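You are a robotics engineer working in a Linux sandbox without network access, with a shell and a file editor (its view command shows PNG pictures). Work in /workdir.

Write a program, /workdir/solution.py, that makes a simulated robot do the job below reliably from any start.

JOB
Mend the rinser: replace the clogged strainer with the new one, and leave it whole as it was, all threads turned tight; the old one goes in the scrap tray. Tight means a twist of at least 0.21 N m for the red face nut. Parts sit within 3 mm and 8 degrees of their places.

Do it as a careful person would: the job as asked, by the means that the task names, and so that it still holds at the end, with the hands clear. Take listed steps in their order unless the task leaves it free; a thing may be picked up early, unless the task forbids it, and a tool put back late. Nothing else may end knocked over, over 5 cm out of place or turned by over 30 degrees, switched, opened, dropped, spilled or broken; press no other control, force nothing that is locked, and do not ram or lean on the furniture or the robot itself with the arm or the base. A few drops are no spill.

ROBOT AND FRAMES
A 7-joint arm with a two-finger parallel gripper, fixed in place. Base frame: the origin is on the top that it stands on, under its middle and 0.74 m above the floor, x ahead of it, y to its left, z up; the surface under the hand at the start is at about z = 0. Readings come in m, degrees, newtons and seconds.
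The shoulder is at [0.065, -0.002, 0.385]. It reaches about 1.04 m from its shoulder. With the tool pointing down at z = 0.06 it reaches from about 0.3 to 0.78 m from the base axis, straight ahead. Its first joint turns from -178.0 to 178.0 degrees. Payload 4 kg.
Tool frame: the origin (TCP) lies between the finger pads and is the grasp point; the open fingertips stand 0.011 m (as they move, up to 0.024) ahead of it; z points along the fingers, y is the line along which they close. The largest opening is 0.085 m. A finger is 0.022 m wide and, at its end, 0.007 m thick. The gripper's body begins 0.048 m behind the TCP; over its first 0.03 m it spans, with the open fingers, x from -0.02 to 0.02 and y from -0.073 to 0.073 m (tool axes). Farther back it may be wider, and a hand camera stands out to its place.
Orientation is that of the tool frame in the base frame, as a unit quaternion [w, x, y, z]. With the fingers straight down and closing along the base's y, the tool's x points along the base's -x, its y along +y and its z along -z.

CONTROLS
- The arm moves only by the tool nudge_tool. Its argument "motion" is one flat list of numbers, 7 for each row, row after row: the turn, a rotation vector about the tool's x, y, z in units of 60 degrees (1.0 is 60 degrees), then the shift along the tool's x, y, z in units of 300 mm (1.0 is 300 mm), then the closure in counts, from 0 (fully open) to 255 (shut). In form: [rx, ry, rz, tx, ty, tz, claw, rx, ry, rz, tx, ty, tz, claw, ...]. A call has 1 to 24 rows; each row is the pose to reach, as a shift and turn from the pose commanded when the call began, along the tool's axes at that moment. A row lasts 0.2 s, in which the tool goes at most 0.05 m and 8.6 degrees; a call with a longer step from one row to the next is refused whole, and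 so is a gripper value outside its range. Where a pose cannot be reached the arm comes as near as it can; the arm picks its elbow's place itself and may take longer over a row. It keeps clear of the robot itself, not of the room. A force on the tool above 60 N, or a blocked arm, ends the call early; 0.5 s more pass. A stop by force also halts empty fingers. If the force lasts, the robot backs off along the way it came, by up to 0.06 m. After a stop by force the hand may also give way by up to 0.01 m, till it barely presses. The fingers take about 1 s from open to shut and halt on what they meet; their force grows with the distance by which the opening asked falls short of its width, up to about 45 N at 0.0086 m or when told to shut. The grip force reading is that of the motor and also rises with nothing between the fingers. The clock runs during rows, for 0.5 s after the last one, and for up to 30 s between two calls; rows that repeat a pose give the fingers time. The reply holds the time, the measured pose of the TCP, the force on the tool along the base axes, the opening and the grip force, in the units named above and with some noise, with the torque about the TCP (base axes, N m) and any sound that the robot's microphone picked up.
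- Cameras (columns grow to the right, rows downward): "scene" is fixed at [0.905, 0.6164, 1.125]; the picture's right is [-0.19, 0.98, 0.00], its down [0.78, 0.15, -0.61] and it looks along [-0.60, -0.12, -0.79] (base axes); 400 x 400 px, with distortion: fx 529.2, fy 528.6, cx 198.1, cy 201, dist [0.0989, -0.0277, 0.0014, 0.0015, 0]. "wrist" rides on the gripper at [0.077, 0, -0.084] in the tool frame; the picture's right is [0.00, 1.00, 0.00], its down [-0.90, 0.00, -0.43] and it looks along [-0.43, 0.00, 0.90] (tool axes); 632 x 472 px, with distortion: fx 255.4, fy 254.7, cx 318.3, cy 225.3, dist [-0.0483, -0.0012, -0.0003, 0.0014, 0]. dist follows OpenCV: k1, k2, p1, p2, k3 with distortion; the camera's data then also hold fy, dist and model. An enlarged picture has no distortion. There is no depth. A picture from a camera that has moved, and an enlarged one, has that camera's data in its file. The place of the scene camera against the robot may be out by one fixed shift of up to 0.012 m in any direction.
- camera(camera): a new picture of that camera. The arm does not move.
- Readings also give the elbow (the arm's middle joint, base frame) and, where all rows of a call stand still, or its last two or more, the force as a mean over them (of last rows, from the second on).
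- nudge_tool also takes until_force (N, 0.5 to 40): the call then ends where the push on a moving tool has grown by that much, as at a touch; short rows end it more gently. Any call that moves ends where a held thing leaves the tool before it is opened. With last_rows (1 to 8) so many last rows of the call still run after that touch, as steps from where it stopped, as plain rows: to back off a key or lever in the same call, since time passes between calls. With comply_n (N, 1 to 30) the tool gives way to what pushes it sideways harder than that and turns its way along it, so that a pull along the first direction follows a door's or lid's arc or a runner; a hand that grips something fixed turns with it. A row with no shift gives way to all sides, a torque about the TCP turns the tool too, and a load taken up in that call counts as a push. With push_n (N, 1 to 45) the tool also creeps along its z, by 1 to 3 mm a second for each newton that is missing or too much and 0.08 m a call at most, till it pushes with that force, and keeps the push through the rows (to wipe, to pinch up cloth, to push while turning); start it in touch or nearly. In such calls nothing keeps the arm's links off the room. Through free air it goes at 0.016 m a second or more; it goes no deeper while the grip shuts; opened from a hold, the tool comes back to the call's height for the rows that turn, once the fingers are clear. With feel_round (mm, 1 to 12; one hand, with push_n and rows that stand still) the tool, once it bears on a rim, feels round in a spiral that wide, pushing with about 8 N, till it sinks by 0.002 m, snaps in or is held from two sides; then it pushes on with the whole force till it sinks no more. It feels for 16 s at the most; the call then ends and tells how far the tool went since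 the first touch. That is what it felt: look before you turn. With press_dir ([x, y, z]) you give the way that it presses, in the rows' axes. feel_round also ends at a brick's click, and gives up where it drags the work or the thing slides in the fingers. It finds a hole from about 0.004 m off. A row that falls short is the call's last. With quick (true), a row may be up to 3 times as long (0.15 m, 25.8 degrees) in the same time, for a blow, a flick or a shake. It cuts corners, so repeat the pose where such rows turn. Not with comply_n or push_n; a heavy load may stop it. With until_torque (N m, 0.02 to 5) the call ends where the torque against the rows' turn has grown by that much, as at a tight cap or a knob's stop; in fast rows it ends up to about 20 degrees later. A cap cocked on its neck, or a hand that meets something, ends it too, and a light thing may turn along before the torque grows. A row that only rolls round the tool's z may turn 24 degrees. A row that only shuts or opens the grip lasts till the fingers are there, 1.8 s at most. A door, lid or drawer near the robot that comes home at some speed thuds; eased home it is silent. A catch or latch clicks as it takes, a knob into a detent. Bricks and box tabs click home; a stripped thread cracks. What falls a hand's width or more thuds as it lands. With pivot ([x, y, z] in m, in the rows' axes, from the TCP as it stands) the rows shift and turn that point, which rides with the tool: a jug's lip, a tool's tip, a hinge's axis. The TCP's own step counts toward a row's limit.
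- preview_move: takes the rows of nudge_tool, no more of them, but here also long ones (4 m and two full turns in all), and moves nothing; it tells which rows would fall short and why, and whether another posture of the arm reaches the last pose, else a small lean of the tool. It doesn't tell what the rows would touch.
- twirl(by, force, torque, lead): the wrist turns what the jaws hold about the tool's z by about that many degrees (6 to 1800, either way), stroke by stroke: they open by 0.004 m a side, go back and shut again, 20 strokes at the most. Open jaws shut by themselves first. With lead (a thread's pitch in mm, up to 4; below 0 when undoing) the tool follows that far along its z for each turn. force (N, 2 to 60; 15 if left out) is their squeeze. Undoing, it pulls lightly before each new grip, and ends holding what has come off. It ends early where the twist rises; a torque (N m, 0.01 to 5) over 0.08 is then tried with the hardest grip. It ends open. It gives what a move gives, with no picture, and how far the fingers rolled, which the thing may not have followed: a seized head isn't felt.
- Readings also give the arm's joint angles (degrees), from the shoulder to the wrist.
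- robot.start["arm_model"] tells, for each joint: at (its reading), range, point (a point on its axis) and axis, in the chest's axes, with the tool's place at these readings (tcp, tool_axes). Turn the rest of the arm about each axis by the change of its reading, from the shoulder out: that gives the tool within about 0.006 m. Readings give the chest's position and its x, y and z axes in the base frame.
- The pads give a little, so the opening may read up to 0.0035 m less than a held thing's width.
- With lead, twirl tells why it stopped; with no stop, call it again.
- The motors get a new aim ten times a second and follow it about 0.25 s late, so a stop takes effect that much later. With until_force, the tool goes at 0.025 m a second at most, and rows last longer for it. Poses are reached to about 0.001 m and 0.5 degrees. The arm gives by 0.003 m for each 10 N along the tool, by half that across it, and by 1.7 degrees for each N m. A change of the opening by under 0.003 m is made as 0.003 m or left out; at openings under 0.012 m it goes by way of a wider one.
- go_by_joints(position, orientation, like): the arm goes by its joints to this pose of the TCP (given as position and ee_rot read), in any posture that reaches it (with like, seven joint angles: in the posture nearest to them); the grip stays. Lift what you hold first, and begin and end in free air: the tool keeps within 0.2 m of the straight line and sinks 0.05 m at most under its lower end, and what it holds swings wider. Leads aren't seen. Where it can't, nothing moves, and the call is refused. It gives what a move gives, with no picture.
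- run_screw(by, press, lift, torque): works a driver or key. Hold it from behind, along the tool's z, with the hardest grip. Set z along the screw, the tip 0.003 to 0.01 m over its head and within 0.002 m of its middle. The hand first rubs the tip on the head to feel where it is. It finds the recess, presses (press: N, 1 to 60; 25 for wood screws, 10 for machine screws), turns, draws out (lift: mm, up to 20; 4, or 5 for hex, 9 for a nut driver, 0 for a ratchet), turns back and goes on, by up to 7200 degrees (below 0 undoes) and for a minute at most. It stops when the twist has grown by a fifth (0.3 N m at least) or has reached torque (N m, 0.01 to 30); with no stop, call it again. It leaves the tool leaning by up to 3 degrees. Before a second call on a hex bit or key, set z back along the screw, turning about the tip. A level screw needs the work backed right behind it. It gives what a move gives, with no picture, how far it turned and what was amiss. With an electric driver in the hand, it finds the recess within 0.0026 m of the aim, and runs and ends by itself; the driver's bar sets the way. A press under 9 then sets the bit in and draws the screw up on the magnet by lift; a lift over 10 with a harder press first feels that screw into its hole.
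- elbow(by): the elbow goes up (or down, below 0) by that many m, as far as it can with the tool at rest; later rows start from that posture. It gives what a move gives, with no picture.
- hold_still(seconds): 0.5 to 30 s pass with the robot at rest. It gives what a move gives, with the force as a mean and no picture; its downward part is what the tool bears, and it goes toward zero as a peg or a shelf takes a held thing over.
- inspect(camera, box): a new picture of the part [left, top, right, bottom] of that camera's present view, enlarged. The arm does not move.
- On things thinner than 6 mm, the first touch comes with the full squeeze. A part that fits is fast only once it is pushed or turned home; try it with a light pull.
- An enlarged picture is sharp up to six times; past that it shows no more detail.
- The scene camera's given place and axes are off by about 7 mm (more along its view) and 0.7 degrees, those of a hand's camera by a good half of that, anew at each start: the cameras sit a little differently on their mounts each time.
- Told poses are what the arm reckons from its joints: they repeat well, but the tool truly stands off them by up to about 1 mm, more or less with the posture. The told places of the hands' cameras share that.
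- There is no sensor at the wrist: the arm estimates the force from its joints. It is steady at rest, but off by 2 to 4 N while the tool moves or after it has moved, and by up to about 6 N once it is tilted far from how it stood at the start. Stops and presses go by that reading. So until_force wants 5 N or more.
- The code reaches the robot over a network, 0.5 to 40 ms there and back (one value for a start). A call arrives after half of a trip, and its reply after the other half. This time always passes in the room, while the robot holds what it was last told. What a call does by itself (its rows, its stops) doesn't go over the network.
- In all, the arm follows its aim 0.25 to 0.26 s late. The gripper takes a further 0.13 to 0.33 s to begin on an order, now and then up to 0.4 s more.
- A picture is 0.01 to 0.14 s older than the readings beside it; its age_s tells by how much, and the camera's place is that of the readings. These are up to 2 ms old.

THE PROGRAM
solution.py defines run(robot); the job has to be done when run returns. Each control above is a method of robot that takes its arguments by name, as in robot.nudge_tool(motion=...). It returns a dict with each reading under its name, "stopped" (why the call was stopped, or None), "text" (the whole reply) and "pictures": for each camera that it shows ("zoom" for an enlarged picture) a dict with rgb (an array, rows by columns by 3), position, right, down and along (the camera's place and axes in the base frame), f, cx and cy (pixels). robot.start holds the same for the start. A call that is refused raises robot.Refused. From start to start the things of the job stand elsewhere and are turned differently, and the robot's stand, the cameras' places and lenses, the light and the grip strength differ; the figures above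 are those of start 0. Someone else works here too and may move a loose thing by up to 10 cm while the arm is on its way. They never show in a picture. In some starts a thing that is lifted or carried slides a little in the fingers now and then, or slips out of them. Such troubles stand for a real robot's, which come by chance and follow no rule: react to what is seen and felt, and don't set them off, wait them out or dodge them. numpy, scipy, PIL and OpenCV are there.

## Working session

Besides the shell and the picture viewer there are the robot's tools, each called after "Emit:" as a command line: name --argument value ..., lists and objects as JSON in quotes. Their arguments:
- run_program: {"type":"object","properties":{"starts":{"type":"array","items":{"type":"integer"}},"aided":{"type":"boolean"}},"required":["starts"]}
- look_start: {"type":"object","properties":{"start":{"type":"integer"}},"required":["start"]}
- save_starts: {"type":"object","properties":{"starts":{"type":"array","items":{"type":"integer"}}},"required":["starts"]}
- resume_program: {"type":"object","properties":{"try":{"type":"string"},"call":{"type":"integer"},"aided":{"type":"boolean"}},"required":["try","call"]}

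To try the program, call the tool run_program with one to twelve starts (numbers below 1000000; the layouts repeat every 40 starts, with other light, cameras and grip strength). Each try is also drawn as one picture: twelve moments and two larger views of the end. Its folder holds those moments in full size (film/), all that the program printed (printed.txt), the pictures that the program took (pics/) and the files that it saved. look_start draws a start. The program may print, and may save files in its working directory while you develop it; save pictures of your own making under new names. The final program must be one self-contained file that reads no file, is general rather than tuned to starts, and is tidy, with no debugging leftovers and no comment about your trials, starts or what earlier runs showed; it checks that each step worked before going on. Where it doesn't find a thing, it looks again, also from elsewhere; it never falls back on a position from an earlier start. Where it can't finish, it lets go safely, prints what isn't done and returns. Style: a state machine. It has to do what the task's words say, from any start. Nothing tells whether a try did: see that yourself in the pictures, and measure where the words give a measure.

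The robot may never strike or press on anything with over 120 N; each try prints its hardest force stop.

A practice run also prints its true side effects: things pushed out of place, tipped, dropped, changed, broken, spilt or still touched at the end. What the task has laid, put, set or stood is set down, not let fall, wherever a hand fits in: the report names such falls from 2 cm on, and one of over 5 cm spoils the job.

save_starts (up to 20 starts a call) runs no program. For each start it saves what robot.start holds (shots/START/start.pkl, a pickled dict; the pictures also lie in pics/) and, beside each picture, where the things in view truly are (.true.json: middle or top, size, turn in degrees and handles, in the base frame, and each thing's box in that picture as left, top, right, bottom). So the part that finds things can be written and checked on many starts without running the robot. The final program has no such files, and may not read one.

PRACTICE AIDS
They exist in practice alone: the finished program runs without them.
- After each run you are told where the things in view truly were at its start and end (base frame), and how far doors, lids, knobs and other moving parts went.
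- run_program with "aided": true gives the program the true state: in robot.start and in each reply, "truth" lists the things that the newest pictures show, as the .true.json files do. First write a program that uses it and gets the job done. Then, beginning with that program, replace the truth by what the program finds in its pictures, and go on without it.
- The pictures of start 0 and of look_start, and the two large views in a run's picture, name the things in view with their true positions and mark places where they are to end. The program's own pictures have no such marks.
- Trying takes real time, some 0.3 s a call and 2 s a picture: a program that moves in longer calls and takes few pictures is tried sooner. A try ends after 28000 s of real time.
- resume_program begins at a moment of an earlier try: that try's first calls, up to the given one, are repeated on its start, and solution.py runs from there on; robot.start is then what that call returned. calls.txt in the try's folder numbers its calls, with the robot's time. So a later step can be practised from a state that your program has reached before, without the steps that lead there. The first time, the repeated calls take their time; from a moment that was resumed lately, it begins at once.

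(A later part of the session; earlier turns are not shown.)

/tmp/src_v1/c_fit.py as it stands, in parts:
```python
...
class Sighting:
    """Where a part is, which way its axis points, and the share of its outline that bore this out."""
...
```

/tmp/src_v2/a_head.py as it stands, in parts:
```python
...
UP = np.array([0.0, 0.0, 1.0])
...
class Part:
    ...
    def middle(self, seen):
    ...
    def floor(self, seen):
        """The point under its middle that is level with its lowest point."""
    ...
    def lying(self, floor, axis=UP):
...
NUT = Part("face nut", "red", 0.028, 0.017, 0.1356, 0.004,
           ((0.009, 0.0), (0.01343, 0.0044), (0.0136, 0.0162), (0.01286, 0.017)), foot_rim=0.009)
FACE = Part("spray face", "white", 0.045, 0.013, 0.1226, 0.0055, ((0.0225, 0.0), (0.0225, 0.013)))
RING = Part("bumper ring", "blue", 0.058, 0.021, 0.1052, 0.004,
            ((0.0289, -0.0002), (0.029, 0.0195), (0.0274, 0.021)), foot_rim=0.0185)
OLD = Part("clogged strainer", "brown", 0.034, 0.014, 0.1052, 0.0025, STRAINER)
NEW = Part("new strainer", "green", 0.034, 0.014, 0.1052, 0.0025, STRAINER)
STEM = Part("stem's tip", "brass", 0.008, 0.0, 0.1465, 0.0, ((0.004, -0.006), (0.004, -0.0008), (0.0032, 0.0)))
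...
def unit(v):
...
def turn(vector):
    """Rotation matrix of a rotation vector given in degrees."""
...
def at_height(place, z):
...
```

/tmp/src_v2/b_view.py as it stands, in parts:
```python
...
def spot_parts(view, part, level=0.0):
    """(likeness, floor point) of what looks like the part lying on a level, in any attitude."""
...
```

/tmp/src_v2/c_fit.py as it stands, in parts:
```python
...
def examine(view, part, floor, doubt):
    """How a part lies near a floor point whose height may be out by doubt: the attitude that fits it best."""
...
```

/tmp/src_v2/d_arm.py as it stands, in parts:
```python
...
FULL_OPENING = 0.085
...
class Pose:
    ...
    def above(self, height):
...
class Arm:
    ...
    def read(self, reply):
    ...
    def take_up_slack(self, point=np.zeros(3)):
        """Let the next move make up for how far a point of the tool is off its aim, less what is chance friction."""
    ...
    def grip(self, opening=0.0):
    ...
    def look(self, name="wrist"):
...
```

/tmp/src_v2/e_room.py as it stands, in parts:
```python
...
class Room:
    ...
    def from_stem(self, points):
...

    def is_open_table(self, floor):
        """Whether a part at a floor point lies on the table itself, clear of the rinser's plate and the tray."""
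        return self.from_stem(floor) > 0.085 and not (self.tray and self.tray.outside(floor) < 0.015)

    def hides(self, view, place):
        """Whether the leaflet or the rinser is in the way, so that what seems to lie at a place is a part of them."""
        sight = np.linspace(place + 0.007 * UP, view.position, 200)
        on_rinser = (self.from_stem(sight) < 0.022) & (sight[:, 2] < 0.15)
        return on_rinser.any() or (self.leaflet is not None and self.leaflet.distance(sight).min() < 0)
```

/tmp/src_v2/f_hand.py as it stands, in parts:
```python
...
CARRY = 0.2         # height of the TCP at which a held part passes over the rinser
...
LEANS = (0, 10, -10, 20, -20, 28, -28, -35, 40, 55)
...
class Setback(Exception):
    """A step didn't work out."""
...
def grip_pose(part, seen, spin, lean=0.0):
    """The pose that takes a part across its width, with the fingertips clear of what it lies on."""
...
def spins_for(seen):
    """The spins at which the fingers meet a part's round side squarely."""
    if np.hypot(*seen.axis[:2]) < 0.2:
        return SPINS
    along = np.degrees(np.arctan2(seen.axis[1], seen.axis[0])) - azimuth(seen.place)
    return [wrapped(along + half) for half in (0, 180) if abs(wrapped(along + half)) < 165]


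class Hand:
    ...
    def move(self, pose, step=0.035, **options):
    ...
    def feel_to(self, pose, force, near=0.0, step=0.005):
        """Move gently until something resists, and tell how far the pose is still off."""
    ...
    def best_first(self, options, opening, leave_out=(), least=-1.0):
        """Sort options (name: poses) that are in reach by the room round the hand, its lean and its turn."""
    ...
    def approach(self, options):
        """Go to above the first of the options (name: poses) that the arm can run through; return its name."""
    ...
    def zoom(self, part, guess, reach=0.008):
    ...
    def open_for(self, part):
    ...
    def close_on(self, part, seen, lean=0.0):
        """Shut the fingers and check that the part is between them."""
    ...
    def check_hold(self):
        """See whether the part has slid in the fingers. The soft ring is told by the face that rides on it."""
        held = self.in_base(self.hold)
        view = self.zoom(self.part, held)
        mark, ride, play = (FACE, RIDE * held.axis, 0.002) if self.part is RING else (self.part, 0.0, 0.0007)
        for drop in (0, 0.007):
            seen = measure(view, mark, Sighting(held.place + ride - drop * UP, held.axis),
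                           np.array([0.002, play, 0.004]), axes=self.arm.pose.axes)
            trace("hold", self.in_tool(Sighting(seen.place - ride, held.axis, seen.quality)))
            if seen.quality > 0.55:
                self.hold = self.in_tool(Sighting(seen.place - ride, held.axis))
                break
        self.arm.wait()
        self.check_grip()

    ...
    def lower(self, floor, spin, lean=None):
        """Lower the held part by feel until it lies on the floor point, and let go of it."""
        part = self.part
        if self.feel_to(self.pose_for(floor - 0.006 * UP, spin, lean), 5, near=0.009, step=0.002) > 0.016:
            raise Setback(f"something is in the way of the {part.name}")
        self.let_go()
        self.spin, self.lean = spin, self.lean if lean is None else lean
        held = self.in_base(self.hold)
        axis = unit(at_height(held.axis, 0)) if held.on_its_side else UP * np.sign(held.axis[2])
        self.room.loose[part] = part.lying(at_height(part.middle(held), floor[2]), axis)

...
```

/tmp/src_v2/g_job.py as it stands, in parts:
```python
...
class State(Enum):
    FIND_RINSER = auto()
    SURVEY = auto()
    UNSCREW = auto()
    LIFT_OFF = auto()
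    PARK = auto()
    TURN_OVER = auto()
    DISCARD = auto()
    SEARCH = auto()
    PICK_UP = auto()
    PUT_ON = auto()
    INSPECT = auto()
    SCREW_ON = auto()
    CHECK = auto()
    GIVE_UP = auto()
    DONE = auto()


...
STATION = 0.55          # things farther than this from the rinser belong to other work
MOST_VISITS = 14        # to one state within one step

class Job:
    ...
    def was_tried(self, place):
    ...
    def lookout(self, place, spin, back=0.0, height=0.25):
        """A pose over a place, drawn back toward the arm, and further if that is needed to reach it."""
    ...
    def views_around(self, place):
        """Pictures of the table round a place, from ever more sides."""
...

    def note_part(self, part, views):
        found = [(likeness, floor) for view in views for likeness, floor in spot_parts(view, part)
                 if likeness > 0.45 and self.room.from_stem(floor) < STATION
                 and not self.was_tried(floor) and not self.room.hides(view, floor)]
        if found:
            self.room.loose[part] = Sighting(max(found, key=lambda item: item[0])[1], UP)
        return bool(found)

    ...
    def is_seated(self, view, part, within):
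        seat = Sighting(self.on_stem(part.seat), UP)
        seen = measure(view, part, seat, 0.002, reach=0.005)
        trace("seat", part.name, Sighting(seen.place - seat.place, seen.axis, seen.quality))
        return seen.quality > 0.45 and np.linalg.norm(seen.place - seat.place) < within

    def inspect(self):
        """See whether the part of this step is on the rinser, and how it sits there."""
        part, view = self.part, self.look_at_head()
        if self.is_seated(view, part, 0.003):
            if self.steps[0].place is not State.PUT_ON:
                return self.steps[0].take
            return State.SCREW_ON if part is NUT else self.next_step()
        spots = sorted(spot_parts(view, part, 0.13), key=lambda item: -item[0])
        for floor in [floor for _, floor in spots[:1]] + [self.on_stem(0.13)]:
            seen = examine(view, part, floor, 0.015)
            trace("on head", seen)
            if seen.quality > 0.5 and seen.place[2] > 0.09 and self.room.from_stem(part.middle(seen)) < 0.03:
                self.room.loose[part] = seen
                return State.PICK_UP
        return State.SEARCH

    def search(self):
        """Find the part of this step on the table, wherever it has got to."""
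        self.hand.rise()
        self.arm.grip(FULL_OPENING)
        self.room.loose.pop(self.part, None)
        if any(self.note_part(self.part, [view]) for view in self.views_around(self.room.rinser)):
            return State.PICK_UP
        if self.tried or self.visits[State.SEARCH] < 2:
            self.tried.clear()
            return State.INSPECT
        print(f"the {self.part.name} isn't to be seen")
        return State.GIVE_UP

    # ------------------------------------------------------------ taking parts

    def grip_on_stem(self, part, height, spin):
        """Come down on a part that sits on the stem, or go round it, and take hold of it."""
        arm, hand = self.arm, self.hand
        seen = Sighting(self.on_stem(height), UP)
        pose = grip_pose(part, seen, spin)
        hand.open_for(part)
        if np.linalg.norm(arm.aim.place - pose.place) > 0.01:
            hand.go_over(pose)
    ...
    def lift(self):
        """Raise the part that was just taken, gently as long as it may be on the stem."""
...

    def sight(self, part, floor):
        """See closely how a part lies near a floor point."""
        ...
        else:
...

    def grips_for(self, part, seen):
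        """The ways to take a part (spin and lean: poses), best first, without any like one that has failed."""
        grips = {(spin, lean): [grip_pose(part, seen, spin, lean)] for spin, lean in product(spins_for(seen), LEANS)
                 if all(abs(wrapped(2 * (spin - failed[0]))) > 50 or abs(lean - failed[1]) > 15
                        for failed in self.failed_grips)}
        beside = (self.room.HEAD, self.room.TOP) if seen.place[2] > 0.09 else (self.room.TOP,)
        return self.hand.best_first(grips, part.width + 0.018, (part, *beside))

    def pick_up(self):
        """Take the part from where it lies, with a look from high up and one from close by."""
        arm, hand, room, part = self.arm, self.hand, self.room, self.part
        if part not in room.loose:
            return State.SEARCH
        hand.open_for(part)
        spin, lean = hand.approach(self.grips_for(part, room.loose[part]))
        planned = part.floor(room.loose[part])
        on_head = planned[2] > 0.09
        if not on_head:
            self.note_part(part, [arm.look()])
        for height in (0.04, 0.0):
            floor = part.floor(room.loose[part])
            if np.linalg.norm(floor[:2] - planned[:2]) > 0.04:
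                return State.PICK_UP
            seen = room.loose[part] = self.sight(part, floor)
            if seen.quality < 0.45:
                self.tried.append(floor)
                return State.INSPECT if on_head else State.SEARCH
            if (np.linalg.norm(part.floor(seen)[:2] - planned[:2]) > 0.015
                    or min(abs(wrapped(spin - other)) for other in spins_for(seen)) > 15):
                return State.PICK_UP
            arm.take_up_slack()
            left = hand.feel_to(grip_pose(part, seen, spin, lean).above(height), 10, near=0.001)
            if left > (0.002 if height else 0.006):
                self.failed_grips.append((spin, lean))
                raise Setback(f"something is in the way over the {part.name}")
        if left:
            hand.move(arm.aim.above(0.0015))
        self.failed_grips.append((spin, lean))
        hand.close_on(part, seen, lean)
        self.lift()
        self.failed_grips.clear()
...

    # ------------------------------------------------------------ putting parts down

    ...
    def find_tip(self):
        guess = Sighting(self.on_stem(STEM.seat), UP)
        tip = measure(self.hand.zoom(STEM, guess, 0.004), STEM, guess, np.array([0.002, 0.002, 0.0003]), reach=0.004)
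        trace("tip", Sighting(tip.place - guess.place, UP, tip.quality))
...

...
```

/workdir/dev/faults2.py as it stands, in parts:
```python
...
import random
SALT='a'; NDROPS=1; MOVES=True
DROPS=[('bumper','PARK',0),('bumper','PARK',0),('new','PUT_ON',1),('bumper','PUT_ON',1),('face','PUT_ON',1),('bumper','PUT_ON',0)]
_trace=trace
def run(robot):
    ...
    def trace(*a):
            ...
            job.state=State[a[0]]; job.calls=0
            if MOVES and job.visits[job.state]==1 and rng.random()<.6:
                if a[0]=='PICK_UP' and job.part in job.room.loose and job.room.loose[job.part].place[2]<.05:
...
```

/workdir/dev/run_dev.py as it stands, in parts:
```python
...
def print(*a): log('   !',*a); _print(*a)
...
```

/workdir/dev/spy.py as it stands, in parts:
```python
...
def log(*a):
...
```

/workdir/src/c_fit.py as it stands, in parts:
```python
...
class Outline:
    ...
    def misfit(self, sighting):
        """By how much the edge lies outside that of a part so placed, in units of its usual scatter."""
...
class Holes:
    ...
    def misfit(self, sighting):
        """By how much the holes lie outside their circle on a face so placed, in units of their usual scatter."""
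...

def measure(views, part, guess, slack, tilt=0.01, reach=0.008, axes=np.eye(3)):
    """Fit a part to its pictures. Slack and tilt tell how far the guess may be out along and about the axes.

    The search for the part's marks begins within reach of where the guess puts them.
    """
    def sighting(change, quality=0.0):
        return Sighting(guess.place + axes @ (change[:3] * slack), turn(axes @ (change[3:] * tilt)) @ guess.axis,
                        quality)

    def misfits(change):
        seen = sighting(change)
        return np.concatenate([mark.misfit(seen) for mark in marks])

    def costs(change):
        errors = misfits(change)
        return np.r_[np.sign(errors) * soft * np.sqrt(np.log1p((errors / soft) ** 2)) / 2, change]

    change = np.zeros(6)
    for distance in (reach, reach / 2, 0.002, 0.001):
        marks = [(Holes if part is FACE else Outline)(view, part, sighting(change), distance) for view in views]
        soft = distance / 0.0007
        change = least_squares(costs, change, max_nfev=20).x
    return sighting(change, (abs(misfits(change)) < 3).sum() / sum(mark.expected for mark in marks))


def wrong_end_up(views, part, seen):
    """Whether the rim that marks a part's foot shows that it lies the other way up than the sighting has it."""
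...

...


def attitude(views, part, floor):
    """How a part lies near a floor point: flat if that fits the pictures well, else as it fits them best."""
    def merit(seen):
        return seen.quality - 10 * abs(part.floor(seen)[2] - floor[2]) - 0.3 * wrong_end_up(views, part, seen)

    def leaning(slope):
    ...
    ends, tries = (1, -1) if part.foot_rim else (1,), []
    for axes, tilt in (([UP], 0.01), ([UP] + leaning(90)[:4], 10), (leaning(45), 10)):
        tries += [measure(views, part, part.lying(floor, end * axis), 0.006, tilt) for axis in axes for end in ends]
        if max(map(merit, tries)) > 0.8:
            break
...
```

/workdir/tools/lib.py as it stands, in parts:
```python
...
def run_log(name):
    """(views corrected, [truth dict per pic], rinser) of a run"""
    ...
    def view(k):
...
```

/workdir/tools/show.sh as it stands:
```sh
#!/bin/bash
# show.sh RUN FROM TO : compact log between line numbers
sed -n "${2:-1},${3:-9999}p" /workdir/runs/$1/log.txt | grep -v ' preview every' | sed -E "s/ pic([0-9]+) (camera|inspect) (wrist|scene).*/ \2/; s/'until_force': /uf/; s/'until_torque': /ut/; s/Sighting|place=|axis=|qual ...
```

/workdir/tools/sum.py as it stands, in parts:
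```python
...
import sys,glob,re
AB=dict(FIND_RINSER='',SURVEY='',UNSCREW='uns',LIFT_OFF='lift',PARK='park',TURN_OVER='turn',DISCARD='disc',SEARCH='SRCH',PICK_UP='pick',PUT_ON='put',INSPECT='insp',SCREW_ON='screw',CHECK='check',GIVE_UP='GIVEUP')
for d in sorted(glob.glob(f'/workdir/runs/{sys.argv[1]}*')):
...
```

```bash
cd /workdir && python3 - <<'E'
p='src/g_job.py'; s=open(p).read()
def rep(a,b,n=1):
    global s
    assert s.count(a)>=1,a
    s=s.replace(a,b)
rep("    SEARCH = auto()\n","    SEARCH = auto()\n    EXAMINE = auto()\n")
rep('''    def note_part(self, part, views):
        found = [(likeness, floor) for view in views for likeness, floor in spot_parts(view, part)
                 if likeness > 0.45 and self.room.from_stem(floor) < STATION
                 and not self.was_tried(floor) and not self.room.hides(view, floor)]
''','''    def note_part(self, part, views, near=None):
        """Note roughly where the views show a part on the table, if they do."""
        found = [(likeness, floor) for view in views for likeness, floor in spot_parts(view, part)
                 if likeness > 0.45 and self.room.from_stem(floor) < STATION
                 and (near is None or np.linalg.norm(floor[:2] - near[:2]) < 0.06)
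                 and not self.was_tried(floor) and not self.room.hides(view, floor)]
''')
rep("seen = measure(view, part, seat, 0.002, reach=0.005)","seen = measure([view], part, seat, 0.002, reach=0.005)")
rep("seen = examine(view, part, floor, 0.015)","seen = attitude([view], part, floor, 0.015)")
rep("tip = measure(self.hand.zoom(STEM, guess, 0.004), STEM, guess, np.array([0.002, 0.002, 0.0003]), reach=0.004)",
    "tip = measure([self.hand.zoom(STEM, guess, 0.004)], STEM, guess, 0.002 - 0.0017 * UP, reach=0.004)")
rep('''for view in self.views_around(self.room.rinser)):
            return State.PICK_UP
''','''for view in self.views_around(self.room.rinser)):
            return State.EXAMINE
''')
rep('''    # ------------------------------------------------------------ taking parts
''','''    def examine(self):
        """See from three sides how the part lies on the table."""
        hand, room, part = self.hand, self.room, self.part
        place, floors, views = room.loose[part].place, [], []
        for spin in np.copysign(110, self.arm.spin) * np.array([1, 0, -1]):
            poses = {height: [self.lookout(place, spin, 0.0, height)] for height in (CARRY, 0.25, 0.3)}
            with suppress(Setback):
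                hand.approach(hand.best_first(poses, FULL_OPENING, least=0.01))
                if self.note_part(part, [self.arm.look()], near=place):
                    floors.append(room.loose[part].place)
                    views.append(hand.zoom(part, room.loose[part], 0.02))
        if views:
            room.loose[part] = attitude(views, part, np.mean(floors, axis=0), 0.006)
            trace("examined", room.loose[part], len(views))
            if room.loose[part].quality > 0.45:
                return State.PICK_UP
        self.tried.append(place)
        return State.SEARCH

    # ------------------------------------------------------------ taking parts
''')
a=s.index('    def sight(self, part, floor):'); b=s.index('    # ------------------------------------------------------------ putting parts down')
s=s[:a]+'''    def grips_for(self, part, seen):
        """The ways to take a part (spin and lean: poses), the best first and any like one that has failed last."""
        def failures(grip):
            return sum(abs(grip[0] - spin) < 40 and abs(grip[1] - lean) < 15 for spin, lean in self.failed_grips)

        grips = {grip: [grip_pose(part, seen, *grip)] for grip in product(spins_for(seen), LEANS)}
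        beside = (self.room.HEAD, self.room.TOP) if seen.place[2] > TABLE_TOP else ()
        grips = self.hand.best_first(grips, part.width + 0.018, (part, *beside), least=-0.008)
        return {grip: grips[grip] for grip in sorted(grips, key=failures)}

    def still_lies(self, part):
        """Whether the part lies as it was last seen; its place is measured anew."""
        known = self.room.loose[part]
        views = [self.hand.zoom(part, known, 0.012)]
        seen = measure(views, part, known, 0.005 - 0.004 * UP)
        trace("seen", seen, wrong_end_up(views, part, seen))
        if seen.quality < 0.45 or wrong_end_up(views, part, seen):
            return False
        self.room.loose[part] = seen
        return True

    def pick_up(self):
        """Take the part from where it lies, with a look from high up and one from close by."""
        arm, hand, loose, part = self.arm, self.hand, self.room.loose, self.part
        if part not in loose:
            return State.SEARCH
        hand.open_for(part)
        spin, lean = hand.approach(self.grips_for(part, loose[part]))
        self.failed_grips.append((spin, lean))
        for height in (0.04, 0.0):
            if not self.still_lies(part):
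                return State.INSPECT if loose[part].place[2] > TABLE_TOP else State.SEARCH
            arm.take_up_slack()
            left = hand.feel_to(grip_pose(part, loose[part], spin, lean).above(height), 10, near=0.001)
            if left > (0.002 if height else 0.006):
                raise Setback(f"something is in the way over the {part.name}")
        if left:
            hand.move(arm.aim.above(0.0015))
        ready = loose[part].tilt < 3 and not (part is NUT and lean)
        hand.close_on(part, loose[part], lean)
        self.lift()
        self.failed_grips.clear()
        return self.steps[0].place if ready or part is OLD else State.PARK

'''+s[b:]
rep("seen.place[2] > 0.09 and","seen.place[2] > TABLE_TOP and")
rep("MOST_VISITS = 14","TABLE_TOP = 0.09        # a part that lies higher than this is on the rinser's head\nMOST_VISITS = 14")
s=s.replace("TABLE_TOP","HEAD_LEVEL").replace("HEAD_LEVEL = 0.09        #","HEAD_LEVEL = 0.09       #")
open(p,'w').write(s)

p='src/c_fit.py'; s=open(p).read()
rep('''def attitude(views, part, floor):
    """How a part lies near a floor point: flat if that fits the pictures well, else as it fits them best."""''','''def attitude(views, part, floor, doubt):
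    """How a part lies within doubt of a floor point: flat if that fits the pictures well, else as fits them best."""''')
rep("return seen.quality - 10 * abs(part.floor(seen)[2] - floor[2]) - 0.3 * wrong_end_up(views, part, seen)",
    "return seen.quality - 0.05 * abs(part.floor(seen)[2] - floor[2]) / doubt - 0.3 * wrong_end_up(views, part, seen)")
rep("part.lying(floor, end * axis), 0.006, tilt)","part.lying(floor, end * axis), doubt, tilt)")
rep('''    for axes, tilt in (([UP], 0.01), ([UP] + leaning(90)[:4], 10), (leaning(45), 10)):''','''    for axes, tilt, enough in (([UP], 0.01, 0.7), ([UP] + leaning(90)[:4], 10, 0.8), (leaning(45), 10, 0.0)):''')
rep("if max(map(merit, tries)) > 0.8:","if max(map(merit, tries)) > enough:")
open(p,'w').write(s)

p='src/f_hand.py'; s=open(p).read()
rep("seen = measure(view, mark, Sighting","seen = measure([view], mark, Sighting")
rep("    if np.hypot(*seen.axis[:2]) < 0.2:\n","    if np.hypot(*seen.axis[:2]) < 0.35:\n")
rep('''        axis = unit(at_height(held.axis, 0)) if held.on_its_side else UP * np.sign(held.axis[2])
''','''        axis = -UP if held.tilt > 165 else unit(at_height(held.axis, 0)) if abs(held.tilt - 90) < 15 else UP
''')
open(p,'w').write(s)

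p='src/e_room.py'; s=open(p).read()
a=s.index('    def is_open_table'); b=s.index('    def hides')
s=s[:a]+s[b:]
open(p,'w').write(s)
E
sed -i "s/SEARCH='SRCH',/SEARCH='SRCH',EXAMINE='exam',/" tools/sum.py
python3 - <<'E'
p='/workdir/dev/faults2.py'; s=open(p).read()
s=s.replace("SALT='a'; NDROPS=1; MOVES=True","SALT='b'; NDROPS=1; MOVES=True").replace("rng.random()<.6","rng.random()<.3")
s=s.replace("DROPS=[('bumper','PARK',0),('bumper','PARK',0),('new','PUT_ON',1),('bumper','PUT_ON',1),('face','PUT_ON',1),('bumper','PUT_ON',0)]","DROPS=[('face','PARK',0),('face','PUT_ON',0),('new','PUT_ON',0),('bumper','PUT_ON',1),('bumper','PUT_ON',0),('bumper','PUT_ON',0)]")
open(p,'w').write(s)
E
./build.sh dev/faults2.py
```

```text
(no output)
```

Emit:
run_program --starts '[34,38,1,3,4,5,7,8,11,12]' --aided true

```text
start 34: the program ran to its end; ended at 458 s after 294 calls; force stops 0; side effects: none; picture: runs/032_start34/film.png
truly, at the start (base frame, m): new strainer middle [0.391, 0.741, 0.007], turned 20.0 degrees; blue bumper ring middle [0.219, 0.629, 0.116], turned 45.0 degrees; white spray face middle [0.219, 0.629, 0.129], turned 45.0 degrees; red face nut middle [0.219, 0.629, 0.144], turned 45.0 degrees; scrap tray top [0.028, 0.424, 0.004], turned 45.0 degrees; scrap tray middle [0.028, 0.424, 0.013], turned 45.0 degrees
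truly, at the end (base frame, m): blue bumper ring middle [0.219, 0.63, 0.115], turned 43.0 degrees; white spray face middle [0.219, 0.629, 0.129], turned 44.0 degrees; red face nut middle [0.219, 0.629, 0.144], turned 79.0 degrees; clogged strainer middle [0.027, 0.424, 0.011], turned 78.0 degrees; scrap tray top [0.028, 0.424, 0.004], turned 45.0 degrees; scrap tray middle [0.028, 0.424, 0.013], turned 45.0 degrees; leaflet middle [0.016, 0.746, 0.133], turned 45.0 degrees; brass thumb nut middle [-0.179, 0.16, 0.009], turned 45.0 degrees; brass thumb nut middle [-0.229, 0.202, 0.009], turned 45.0 degrees; brass thumb nut middle [-0.279, 0.244, 0.009], turned 45.0 degrees
the bumper ring slipped out; looking for it
the rinser is mended

start 38: the program ran to its end; ended at 652 s after 419 calls; force stops 0; side effects: none; picture: runs/032_start38/film.png
truly, at the start (base frame, m): new strainer middle [0.371, 0.67, 0.007], turned -88.0 degrees; blue bumper ring middle [0.219, 0.629, 0.116], turned 45.0 degrees; white spray face middle [0.219, 0.629, 0.129], turned 45.0 degrees; red face nut middle [0.219, 0.629, 0.144], turned 45.0 degrees; scrap tray top [0.028, 0.424, 0.004], turned 45.0 degrees
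truly, at the end (base frame, m): blue bumper ring middle [0.219, 0.63, 0.115], turned 29.0 degrees; white spray face middle [0.219, 0.63, 0.129], turned 29.0 degrees; red face nut middle [0.219, 0.629, 0.144], turned -44.0 degrees; clogged strainer middle [0.027, 0.425, 0.011], turned 78.0 degrees; scrap tray top [0.028, 0.424, 0.004], turned 45.0 degrees; scrap tray middle [0.028, 0.424, 0.013], turned 45.0 degrees; brass thumb nut middle [-0.179, 0.16, 0.009], turned 45.0 degrees; brass thumb nut middle [-0.229, 0.202, 0.009], turned 45.0 degrees; brass thumb nut middle [-0.279, 0.244, 0.009], turned 45.0 degrees
the face nut slipped out; looking for it
the rinser is mended

start 1: the program ran to its end; ended at 512 s after 333 calls; force stops 0; side effects: none; picture: runs/032_start1/film.png
truly, at the start (base frame, m): new strainer middle [0.3, 0.753, 0.007], turned -69.0 degrees; blue bumper ring middle [0.184, 0.665, 0.116], turned 45.0 degrees; white spray face middle [0.184, 0.665, 0.129], turned 45.0 degrees; red face nut middle [0.184, 0.665, 0.144], turned 45.0 degrees; scrap tray top [-0.007, 0.46, 0.004], turned 45.0 degrees; scrap tray middle [-0.007, 0.46, 0.013], turned 45.0 degrees
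truly, at the end (base frame, m): blue bumper ring middle [0.184, 0.665, 0.115], turned 45.0 degrees; white spray face middle [0.184, 0.665, 0.129], turned 45.0 degrees; red face nut middle [0.184, 0.665, 0.144], turned 74.0 degrees; clogged strainer middle [-0.009, 0.46, 0.011], turned 79.0 degrees; scrap tray top [-0.007, 0.46, 0.004], turned 45.0 degrees; scrap tray middle [-0.007, 0.46, 0.013], turned 45.0 degrees; brass thumb nut middle [-0.214, 0.196, 0.009], turned 45.0 degrees; brass thumb nut middle [-0.265, 0.238, 0.009], turned 45.0 degrees; brass thumb nut middle [-0.315, 0.279, 0.009], turned 45.0 degrees
the new strainer slipped out; looking for it
the rinser is mended

start 3: the program ran to its end; ended at 342 s after 228 calls; force stops 0; side effects: none; picture: runs/032_start3/film.png
truly, at the start (base frame, m): new strainer middle [0.184, 0.506, 0.007], turned 52.0 degrees; blue bumper ring middle [0.255, 0.665, 0.116], turned 45.0 degrees; white spray face middle [0.255, 0.665, 0.129], turned 45.0 degrees; red face nut middle [0.255, 0.665, 0.144], turned 45.0 degrees; scrap tray top [0.064, 0.46, 0.004], turned 45.0 degrees
truly, at the end (base frame, m): new strainer middle [0.254, 0.664, 0.112], turned 96.0 degrees; blue bumper ring middle [0.255, 0.664, 0.116], turned 86.0 degrees; white spray face middle [0.208, 0.688, 0.012], turned 57.0 degrees; red face nut middle [0.286, 0.538, 0.009], turned 146.0 degrees; clogged strainer middle [0.063, 0.457, 0.011], turned 76.0 degrees; scrap tray top [0.064, 0.46, 0.004], turned 45.0 degrees; leaflet middle [0.165, 0.832, 0.133], turned 55.0 degrees; scrap tray middle [0.064, 0.46, 0.013], turned 45.0 degrees
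the bumper ring slipped out; looking for it
pick_up: no way there for the arm
pick_up: no way there for the arm
pick_up: no way there for the arm
pick_up: no way there for the arm
pick_up: no way there for the arm
pick_up: no way there for the arm
pick_up: no way there for the arm
pick_up: no way there for the arm
pick_up: no way there for the arm
pick_up: no way there for the arm
pick_up: no way there for the arm
pick_up: no way there for the arm
pick_up: no way there for the arm
pick_up: no way there for the arm
not done: fit the spray face; screw the face nut on tight

start 4: the program ran to its end; ended at 487 s after 322 calls; force stops 0; side effects: none; picture: runs/032_start4/film.png
truly, at the start (base frame, m): new strainer middle [0.267, 0.555, 0.007], turned 61.0 degrees; blue bumper ring middle [0.34, 0.4, 0.116], turned -90.0 degrees; white spray face middle [0.34, 0.4, 0.129], turned -90.0 degrees; red face nut middle [0.34, 0.4, 0.144], turned -90.0 degrees; scrap tray top [0.33, 0.68, 0.004], turned -90.0 degrees; leaflet middle [0.503, 0.47, 0.133], turned -90.0 degrees
truly, at the end (base frame, m): blue bumper ring middle [0.34, 0.4, 0.115], turned -94.0 degrees; white spray face middle [0.34, 0.4, 0.129], turned -132.0 degrees; red face nut middle [0.34, 0.4, 0.144], turned 122.0 degrees; clogged strainer middle [0.33, 0.68, 0.011], turned -121.0 degrees; scrap tray top [0.33, 0.681, 0.004], turned -90.0 degrees; scrap tray middle [0.33, 0.681, 0.013], turned -90.0 degrees; leaflet middle [0.503, 0.47, 0.133], turned -90.0 degrees
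the bumper ring slipped out; looking for it
the rinser is mended

start 5: the program ran to its end; ended at 513 s after 327 calls; force stops 0; side effects: none; picture: runs/032_start5/film.png
truly, at the start (base frame, m): new strainer middle [0.183, 0.705, 0.007], turned 158.0 degrees; blue bumper ring middle [0.219, 0.629, 0.116], turned 45.0 degrees; white spray face middle [0.219, 0.629, 0.129], turned 45.0 degrees; red face nut middle [0.219, 0.629, 0.144], turned 45.0 degrees; scrap tray top [0.028, 0.424, 0.004], turned 45.0 degrees; scrap tray middle [0.028, 0.424, 0.013], turned 45.0 degrees; leaflet middle [0.077, 0.797, 0.133], turned 47.0 degrees
truly, at the end (base frame, m): blue bumper ring middle [0.22, 0.63, 0.115], turned 44.0 degrees; white spray face middle [0.219, 0.63, 0.129], turned 44.0 degrees; red face nut middle [0.219, 0.629, 0.144], turned 42.0 degrees; clogged strainer middle [0.028, 0.424, 0.011], turned 79.0 degrees; scrap tray top [0.028, 0.424, 0.004], turned 45.0 degrees; scrap tray middle [0.028, 0.424, 0.013], turned 45.0 degrees; brass thumb nut middle [-0.179, 0.16, 0.009], turned 45.0 degrees; brass thumb nut middle [-0.229, 0.202, 0.009], turned 45.0 degrees; brass thumb nut middle [-0.279, 0.244, 0.009], turned 45.0 degrees; leaflet middle [0.077, 0.797, 0.133], turned 47.0 degrees
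the face nut slipped out; looking for it
the rinser is mended

start 7: the program ran to its end; ended at 617 s after 398 calls; force stops 0; side effects: none; picture: runs/032_start7/film.png
truly, at the start (base frame, m): new strainer middle [0.386, 0.708, 0.007], turned 89.0 degrees; blue bumper ring middle [0.255, 0.594, 0.116], turned 45.0 degrees; white spray face middle [0.255, 0.594, 0.129], turned 45.0 degrees; red face nut middle [0.255, 0.594, 0.144], turned 45.0 degrees; scrap tray top [0.064, 0.389, 0.004], turned 45.0 degrees; scrap tray middle [0.064, 0.389, 0.013], turned 45.0 degrees
truly, at the end (base frame, m): blue bumper ring middle [0.255, 0.594, 0.115], turned -68.0 degrees; white spray face middle [0.254, 0.594, 0.129], turned -33.0 degrees; red face nut middle [0.255, 0.594, 0.144], turned 82.0 degrees; clogged strainer middle [0.064, 0.386, 0.011], turned 78.0 degrees; scrap tray top [0.064, 0.389, 0.004], turned 45.0 degrees; scrap tray middle [0.064, 0.389, 0.013], turned 45.0 degrees; brass thumb nut middle [-0.194, 0.167, 0.009], turned 45.0 degrees; brass thumb nut middle [-0.244, 0.209, 0.009], turned 45.0 degrees
the bumper ring slipped out; looking for it
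the rinser is mended

start 8: the program ran to its end; ended at 559 s after 359 calls; force stops 0; side effects: none; picture: runs/032_start8/film.png
truly, at the start (base frame, m): new strainer middle [0.3, 0.703, 0.007], turned -45.0 degrees; blue bumper ring middle [0.219, 0.629, 0.116], turned 45.0 degrees; white spray face middle [0.219, 0.629, 0.129], turned 45.0 degrees; red face nut middle [0.219, 0.629, 0.144], turned 45.0 degrees; scrap tray top [0.028, 0.424, 0.004], turned 45.0 degrees; scrap tray middle [0.028, 0.424, 0.013], turned 45.0 degrees
truly, at the end (base frame, m): blue bumper ring middle [0.219, 0.629, 0.115], turned 44.0 degrees; white spray face middle [0.219, 0.63, 0.129], turned 44.0 degrees; red face nut middle [0.219, 0.629, 0.144], turned -20.0 degrees; clogged strainer middle [0.028, 0.425, 0.011], turned 78.0 degrees; scrap tray top [0.028, 0.424, 0.004], turned 45.0 degrees; scrap tray middle [0.028, 0.424, 0.013], turned 45.0 degrees; leaflet middle [-0.023, 0.705, 0.133], turned 45.0 degrees; brass thumb nut middle [-0.179, 0.16, 0.009], turned 45.0 degrees; brass thumb nut middle [-0.229, 0.202, 0.009], turned 45.0 degrees; brass thumb nut middle [-0.279, 0.244, 0.009], turned 45.0 degrees
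the face nut slipped out; looking for it
the rinser is mended

start 11: the program ran to its end; ended at 402 s after 288 calls; force stops 0; side effects: none; picture: runs/032_start11/film.png
truly, at the start (base frame, m): new strainer middle [0.378, 0.609, 0.007], turned -118.0 degrees; blue bumper ring middle [0.254, 0.594, 0.116], turned 45.0 degrees; white spray face middle [0.254, 0.594, 0.129], turned 45.0 degrees; red face nut middle [0.254, 0.594, 0.144], turned 45.0 degrees; scrap tray top [0.064, 0.389, 0.004], turned 45.0 degrees; scrap tray middle [0.064, 0.389, 0.013], turned 45.0 degrees; leaflet middle [0.122, 0.704, 0.133], turned 45.0 degrees
truly, at the end (base frame, m): blue bumper ring middle [0.254, 0.593, 0.116], turned 45.0 degrees; white spray face middle [0.255, 0.594, 0.13], turned 44.0 degrees; clogged strainer middle [0.064, 0.387, 0.011], turned 78.0 degrees; scrap tray top [0.064, 0.389, 0.004], turned 45.0 degrees
the face nut slipped out; looking for it
the face nut isn't to be seen
not done: screw the face nut on tight

start 12: the program ran to its end; ended at 277 s after 191 calls; force stops 0; side effects: none; picture: runs/032_start12/film.png
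truly, at the start (base frame, m): new strainer middle [0.29, 0.671, 0.007], turned -36.0 degrees; blue bumper ring middle [0.184, 0.594, 0.116], turned 45.0 degrees; white spray face middle [0.184, 0.594, 0.129], turned 45.0 degrees; red face nut middle [0.184, 0.594, 0.144], turned 45.0 degrees; scrap tray top [-0.007, 0.389, 0.004], turned 45.0 degrees
truly, at the end (base frame, m): blue bumper ring middle [0.256, 0.486, 0.011], turned -70.0 degrees; white spray face middle [0.256, 0.485, 0.025], turned -70.0 degrees; red face nut middle [0.157, 0.466, 0.009], turned -62.0 degrees; clogged strainer middle [-0.007, 0.39, 0.011], turned 82.0 degrees; scrap tray top [-0.007, 0.389, 0.004], turned 45.0 degrees
the new strainer slipped out; looking for it
the new strainer isn't to be seen
not done: fit the new strainer; fit the bumper ring; fit the spray face; screw the face nut on tight
```

```bash
cd /workdir; python3 tools/sum.py 032 | sed -E 's/ slipped out; looking for it//g; s/\[MOVED \[[^]]*\]\]/M/g; s/\[the rinser is mended\]/OK/; s/\|NUT: uns park turn //; s/\|BUMPER: lift park turn //; s/\|CLOGGED: lift disc (M disc )?//' | cut -c1-330; for s in 11 12; do a=$(grep -n '! DROP' runs/032_start$s/log.txt | cut -d: -f1); sed -n "$a,\$p" runs/032_start$s/log.txt | grep -o 'fac\[[^ ]*\|new\[[^ ]*' | uniq | head -4 | tr '\n' ' '; echo; done; grep -h examined runs/032*/log.txt | cut -c1-90
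```

```text
032_start1 |NEW: pick M SRCH exam pick put [DROP (new, PUT_ON, 0)] [the new strainer] insp SRCH exam pick put insp |BUMPER: pick put insp |SPRAY: insp |NUT: pick put screw |: check OK
032_start11 |NEW: pick M SRCH exam pick put insp |BUMPER: pick put insp |SPRAY: insp |NUT: pick put [DROP (face, PUT_ON, 0)] [the face nut] insp SRCH insp SRCH [the face nut isnt to be seen] GIVEUP [not done: screw the face nut on tight]
032_start12 |NEW: pick M SRCH exam pick put [the new strainer] insp SRCH [the new strainer isnt to be seen] GIVEUP [not done: fit the new strainer; fit the bumper ring; fi]
032_start3 |NEW: pick put insp |BUMPER: pick M SRCH exam pick put [DROP (bumper, PUT_ON, 1)] [the bumper ring] insp |SPRAY: insp SRCH exam pick M [pick_up: no way there for the arm] pick [pick_up: no way there for the arm] pick [pick_up: no way there for the arm] pick [pick_up: no way there for the arm] pick [pick_up: no way the
032_start34 |NEW: pick put insp |BUMPER: pick put [DROP (bumper, PUT_ON, 1)] [the bumper ring] insp |SPRAY: insp |NUT: pick put screw |: check OK
032_start38 |NEW: pick M SRCH exam pick SRCH exam pick park turn pick put insp |BUMPER: pick M SRCH exam pick park turn pick put insp |SPRAY: insp |NUT: pick put [DROP (face, PUT_ON, 0)] [the face nut] insp SRCH exam pick park turn pick put screw |: check OK
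032_start4 |NEW: pick put insp |BUMPER: pick put [DROP (bumper, PUT_ON, 1)] [the bumper ring] insp |SPRAY: insp SRCH exam pick M SRCH exam pick put insp |NUT: pick put screw |: check OK
032_start5 |NUT: uns park [DROP (face, PARK, 0)] [the face nut] insp SRCH exam pick park turn |NEW: pick M SRCH exam pick put insp |BUMPER: pick put insp |SPRAY: insp |NUT: pick put screw |: check OK
032_start7 |NEW: pick M SRCH exam pick put insp |BUMPER: pick put [DROP (bumper, PUT_ON, 0)] [the bumper ring] insp SRCH exam pick park turn turn turn pick put insp |SPRAY: insp SRCH exam pick put insp |NUT: pick put screw |: check OK
032_start8 |NUT: uns park [DROP (face, PARK, 0)] [the face nut] insp SRCH exam pick park turn |NEW: pick M SRCH exam pick park turn pick put insp |BUMPER: pick put insp |SPRAY: insp |NUT: pick M SRCH exam pick put screw |: check OK
new[0.254,0.594,0.112]/0 fac[-0.137,0.058,0.009]/0 new[0.254,0.594,0.112]/0 fac[-0.137,0.058,0.009]/0 

   > examined <[300.3 753.2  -0.7] [-0.  0.] q0.88> 3
   > examined <[124.4 694.9  -0.8] [ 0. -0.] q0.83> 3
   > examined <[378.2 608.2  -0.6] [-0.  0.] q0.81> 3
   > examined <[290.1 672.1  -0.5] [-0.  0.] q1.00> 3
   > examined <[364.2 598.8   0.5] [-2.  -0.8] q0.67> 3
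   > examined <[206.9 686.2   6.9] [-9.  11.9] q0.61> 2
   > examined <[371.2 670.3  -3.2] [-5.9  2.6] q0.67> 3
   > examined <[329.  718.   -4.2] [0.1 4.7] q0.60> 3
   > examined <[286.8 518.5  -2.1] [-3.5 -2.7] q0.68> 3
   > examined <[479.8 644.7  -3.3] [-1.6  3.8] q0.66> 3
   > examined <[183.  448.4  -0.9] [ 0. -0.] q1.00> 3
   > examined <[182.9 448.4  -0.8] [ 0. -0.] q0.81> 3
   > examined <[151.  489.5  -0.8] [-1.5  0.5] q0.70> 3
   > examined <[183.8 705.2  -1.1] [-0. -0.] q0.81> 3
   > examined <[386.5 708.3  -2.1] [0. 0.] q0.83> 3
   > examined <[231.1 516.5  24.2] [ 5.7 11.7]v q0.98> 3
   > examined <[214.1 465.2  16.1] [-0.  0.] q1.00> 3
   > examined <[161.8 487.2  -1.8] [-0.  0.] q0.76> 3
   > examined <[302.3 702.4  -2.8] [-1.4  4. ] q0.75> 3
   > examined <[189.4 502.9  -1.4] [-1.2  0. ] q0.62> 3sed: -e expression #1, char 1: unknown command: ','
```

```bash
cd /workdir && a=$(grep -n 'slipped' runs/032_start12/log.txt | cut -d: -f1); bash tools/show.sh 032_start12 $((a-7)) $((a+2)) 200; sed -n "$a,\$p" runs/032_start12/log.txt | grep -o "new\[[^ ]*\|\['[^]]*\]" | uniq | head; a=$(grep -n 'slipped' runs/031_start33/log.txt | head -1| cut -d: -f1); bash tools/show.sh 031_start33 $((a-6)) $((a)) 200; for s in 11; do a=$(grep -n '! DROP' runs/032_start$s/log.txt | cut -d: -f1); bash tools/show.sh 032_start11 $((a)) $((a+4)) 200; done
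```

```text
 > seen <[290.6 672.1 -0. ] [-0. 0.] q1.00> False
#152 nudge8 {uf10} t=234.7 [0.2876 0.6713 0.0272] sp=-45 ln=[ 4.3 -9. ] F=[0.8, 0.0, 0.3] Tz=0.19 op=0.0526 j3=-2 
#153 nudge1 t=236.0 [0.2876 0.6714 0.0275] sp=-45 ln=[ 4.3 -9. ] F=[0.9, -0.2, 0.3] Tz=0.18 op=0.0338 j3=-2 
#154 nudge5 t=237.5 [0.2877 0.6706 0.1995] sp=-45 ln=[ 4.2 -8.9] F=[0.1, -1.5, -1.3] Tz=0.13 op=0.0338 j3=-3 
 > PUT_ON new strainer
#156 nudge11 t=239.4 [0.2049 0.5864 0.201 ] sp=-13 ln=[ 8.6 -4.3] F=[-0.7, -0.3, -0.9] Tz=-0.16 op=0.0 j3=-16 STOP in row 7: the held thing left the tool; the commanded pose is now the measured one 
 ! the new strainer slipped out; looking for it
 > INSPECT new strainer
#157 nudge1 t=241.3 [0.2044 0.5865 0.2007] sp=-13 ln=[ 8.6 -4.1] F=[-0.7, -0.6, -0.9] Tz=-0.15 op=0.0853 j3=-16 
new[0.947,0.762,0.007]/180
#95 nudge1 t=161.6 [0.2191 0.6291 0.1289] sp=0 F=[1.9, 2.9, 2.3] Tz=0.16 op=0.057 j3=-17 
#96 nudge10 {uf15} t=164.1 [0.2187 0.6289 0.1762] sp=0 F=[2.2, 0.9, -2.1] Tz=-0.09 op=0.057 j3=-17 
#97 nudge1 t=164.8 [0.219 0.629 0.2002] sp=0 F=[1.7, 1.1, -1.3] Tz=0.01 op=0.057 j3=-17 
 > PARK bumper ring
#99 nudge18 t=167.4 [0.2607 0.5658 0.2008] sp=-61 F=[0.0, 1.8, -1.4] Tz=-0.05 op=0.0245 j3=-4 STOP in row 10: the held thing left the tool; the commanded pose is now the measured on ['heard: thud']
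 ! the bumper ring slipped out; looking for it
 ! DROP ('face', 'PUT_ON', 0)
#213 nudge1 t=316.3 [0.2983 0.6034 0.1891] sp=124 F=[-0.4, 0.2, 0.9] Tz=-0.24 op=0.0276 j3=-47 
#214 nudge1 t=318.1 [0.2986 0.6034 0.1894] sp=124 F=[-0.1, 0.4, 1.0] Tz=-0.26 op=0.0853 j3=-47 ['heard: thud']
#215 hold_ {'seconds': 1} t=319.6 [0.2986 0.6034 0.1894] sp=124 F=[-0.4, 0.2, 1.0] Tz=-0.25 op=0.0853 j3=-47 
#216 nudge1 t=320.3 [0.2988 0.6041 0.2097] sp=124 F=[-1.6, -0.1, 0.3] Tz=-0.06 op=0.0853 j3=-48 
```

View /workdir/runs/032_start12/film.png

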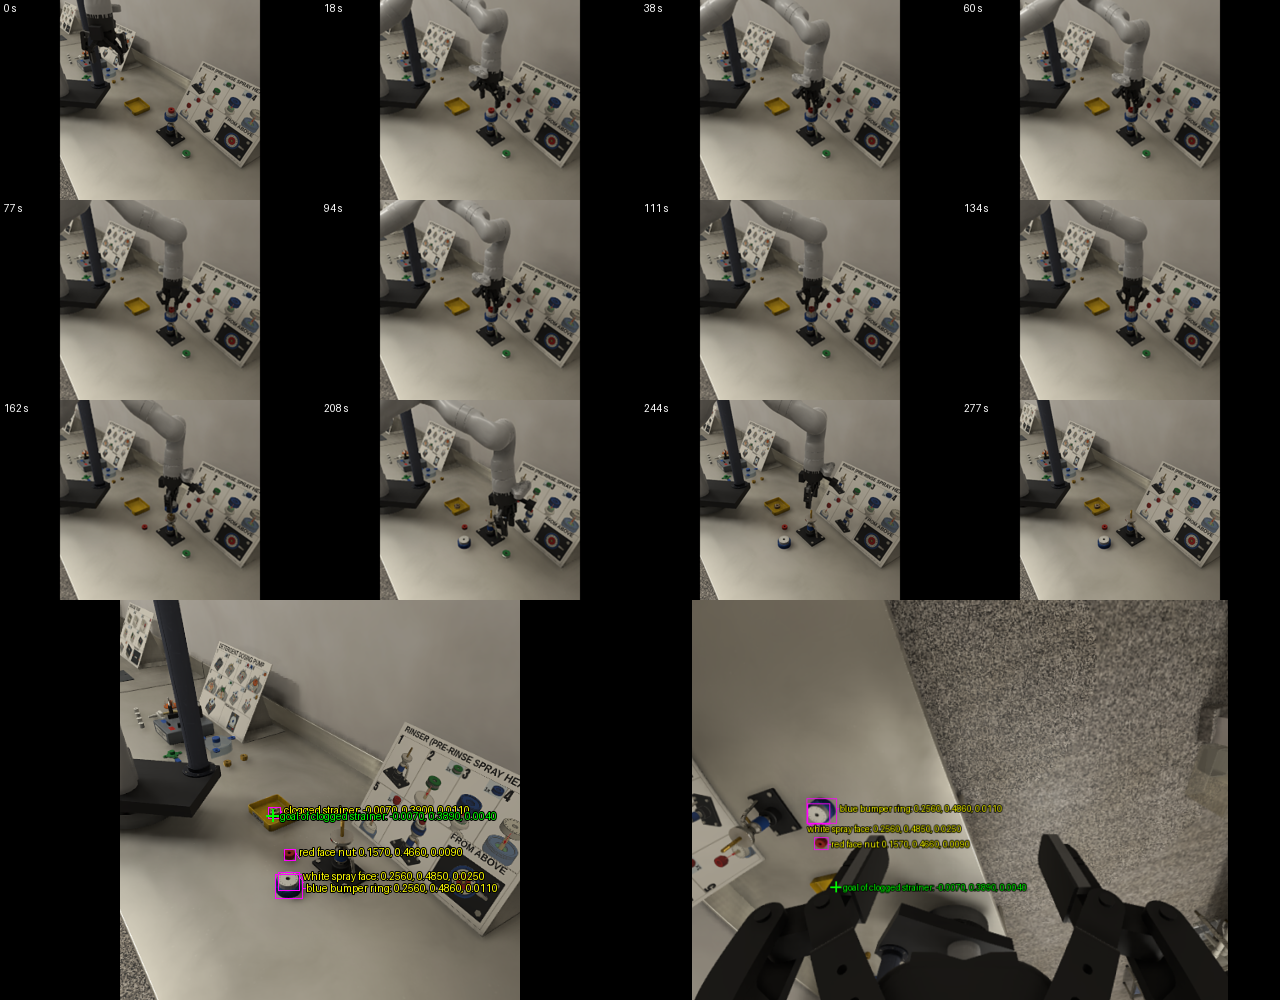

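```bash
cd /workdir && python3 - <<'E'
def rep(a,b):
    global s
    assert s.count(a)>=1,a
    s=s.replace(a,b)
p='src/c_fit.py'; s=open(p).read()
a=s.index('def measure(view'); b=s.index('def wrong_end_up(')
s=s[:a]+'''def measure(views, part, guess, slack, tilt=0.01, reach=0.008, axes=np.eye(3)):
    """Fit a part to its pictures. Slack and tilt tell how far the guess may be out along and about the axes.

    The search for the part's marks begins within reach of where the guess puts them. Each view after the
    first may be out by a shift of its own, as the arm is from posture to posture.
    """
    def sightings(change):
        place, axis = guess.place + axes @ (change[:3] * slack), turn(axes @ (change[3:6] * tilt)) @ guess.axis
        return [Sighting(place + 0.0007 * shift, axis) for shift in (np.zeros(3), *change[6:].reshape(-1, 3))]

    def misfits(change):
        return np.concatenate([mark.misfit(seen) for mark, seen in zip(marks, sightings(change))])

    def costs(change):
        errors = misfits(change)
        return np.r_[np.sign(errors) * soft * np.sqrt(np.log1p((errors / soft) ** 2)) / 2, change]

    change, kind = np.zeros(3 + 3 * len(views)), Holes if part is FACE else Outline
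    for distance in (reach, reach / 2, 0.002, 0.001):
        marks = [kind(view, part, seen, distance) for view, seen in zip(views, sightings(change))]
        soft = distance / 0.0007
        change = least_squares(costs, change, max_nfev=20).x
    return replace(sightings(change)[0], quality=np.sum(abs(misfits(change)) < 3) / sum(m.expected for m in marks))


'''+s[b:]
open(p,'w').write(s)
E
cd tools && cat > exam.py <<'E'
from lib import *
import time,sys
KEY={'face':('fac',NUT),'bumper':('bum',RING),'spray':('spr',FACE),'new':('new',NEW),'clogged':('clo',OLD)}
for d in sorted(sum((glob.glob(f'/workdir/runs/{p}*') for p in sys.argv[1:]),[])):
    run=d.split('/')[-1]; L=open(d+'/log.txt').read(); view,info,rin=run_log(run)
    for m in re.finditer(r'> EXAMINE (\w+).*?\n((?:#.*\n)*)   > examined',L):
        key,part=KEY[m.group(1)]; ks=[int(k) for k in re.findall(r'pic(\d+) inspect',m.group(2))]
        tr=[info[k][2][key] for k in ks if key in info[k][2]]
        if not tr: print(run,key,'no truth'); continue
        c,tl=tr[0]; vs=[view(k) for k in ks]
        floor=np.mean([max(spot_parts(view(k-1),part),key=lambda i:i[0]-10*(np.linalg.norm(i[1][:2]-c[:2])>.04))[1] for k in ks],0)
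        t=time.time(); s=attitude(vs,part,floor,.006)
        print(run,key,len(ks),((part.middle(s)-c)*1e3).round(1),'tilt',round(s.tilt),tl,'q',round(s.quality,2),f'{time.time()-t:.0f}s')
E
python3 exam.py 032
```

```text
032_start1 new 3 [-0.1 -0.4  0.4] tilt 0 0.0 q 1.0 0s
032_start1 new 3 [ 0.2 -0.4  0.6] tilt 0 180.0 q 1.0 0s
032_start11 new 3 [ 0.6 -0.8  0.3] tilt 0 0.0 q 1.0 0s
032_start12 new 3 [-0.1  1.   0.1] tilt 0 0.0 q 1.0 0s
032_start3 bum 3 [-1.   1.1 -1.1] tilt 0 0.0 q 1.0 0s
032_start3 spr 2 [-2.7  0.1 -0.4] tilt 16 15.0 q 1.0 1s
032_start38 new 3 [ 0.1 -0.5  0.6] tilt 0 0.0 q 1.0 0s
032_start38 new 3 [-1.8 -0.1  0.2] tilt 0 0.0 q 1.0 0s
032_start38 bum 3 [-0.  -0.1 -0.9] tilt 0 0.0 q 1.0 0s
032_start38 fac 3 [-1.7  0.9 -1.8] tilt 0 0.0 q 0.83 1s
032_start4 spr 3 [ 0.1  0.4 -1.1] tilt 0 180.0 q 1.0 0s
032_start4 spr 3 [-0.2  0.5 -1.3] tilt 0 180.0 q 1.0 0s
032_start5 fac 3 [ 0.8  0.2 -1.3] tilt 0 0.0 q 0.88 1s
032_start5 new 3 [ 0.5 -0.4  0.5] tilt 0 0.0 q 1.0 0s
032_start7 new 3 [-0.5 -0.5  0.1] tilt 0 0.0 q 1.0 0s
032_start7 bum 3 [ 0.3 -0.4 -2.3] tilt 167 167.0 q 1.0 5s
032_start7 spr 3 [ 0.2 -0.9 -1.4] tilt 0 180.0 q 1.0 0s
032_start8 fac 3 [ 1.5 -1.1 -1.2] tilt 0 0.0 q 0.93 1s
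032_start8 new 3 [ 2.6 -1.2  0.3] tilt 0 0.0 q 1.0 0s
032_start8 fac 3 [ 1.8  0.2 -1.6] tilt 0 0.0 q 0.88 1s
```

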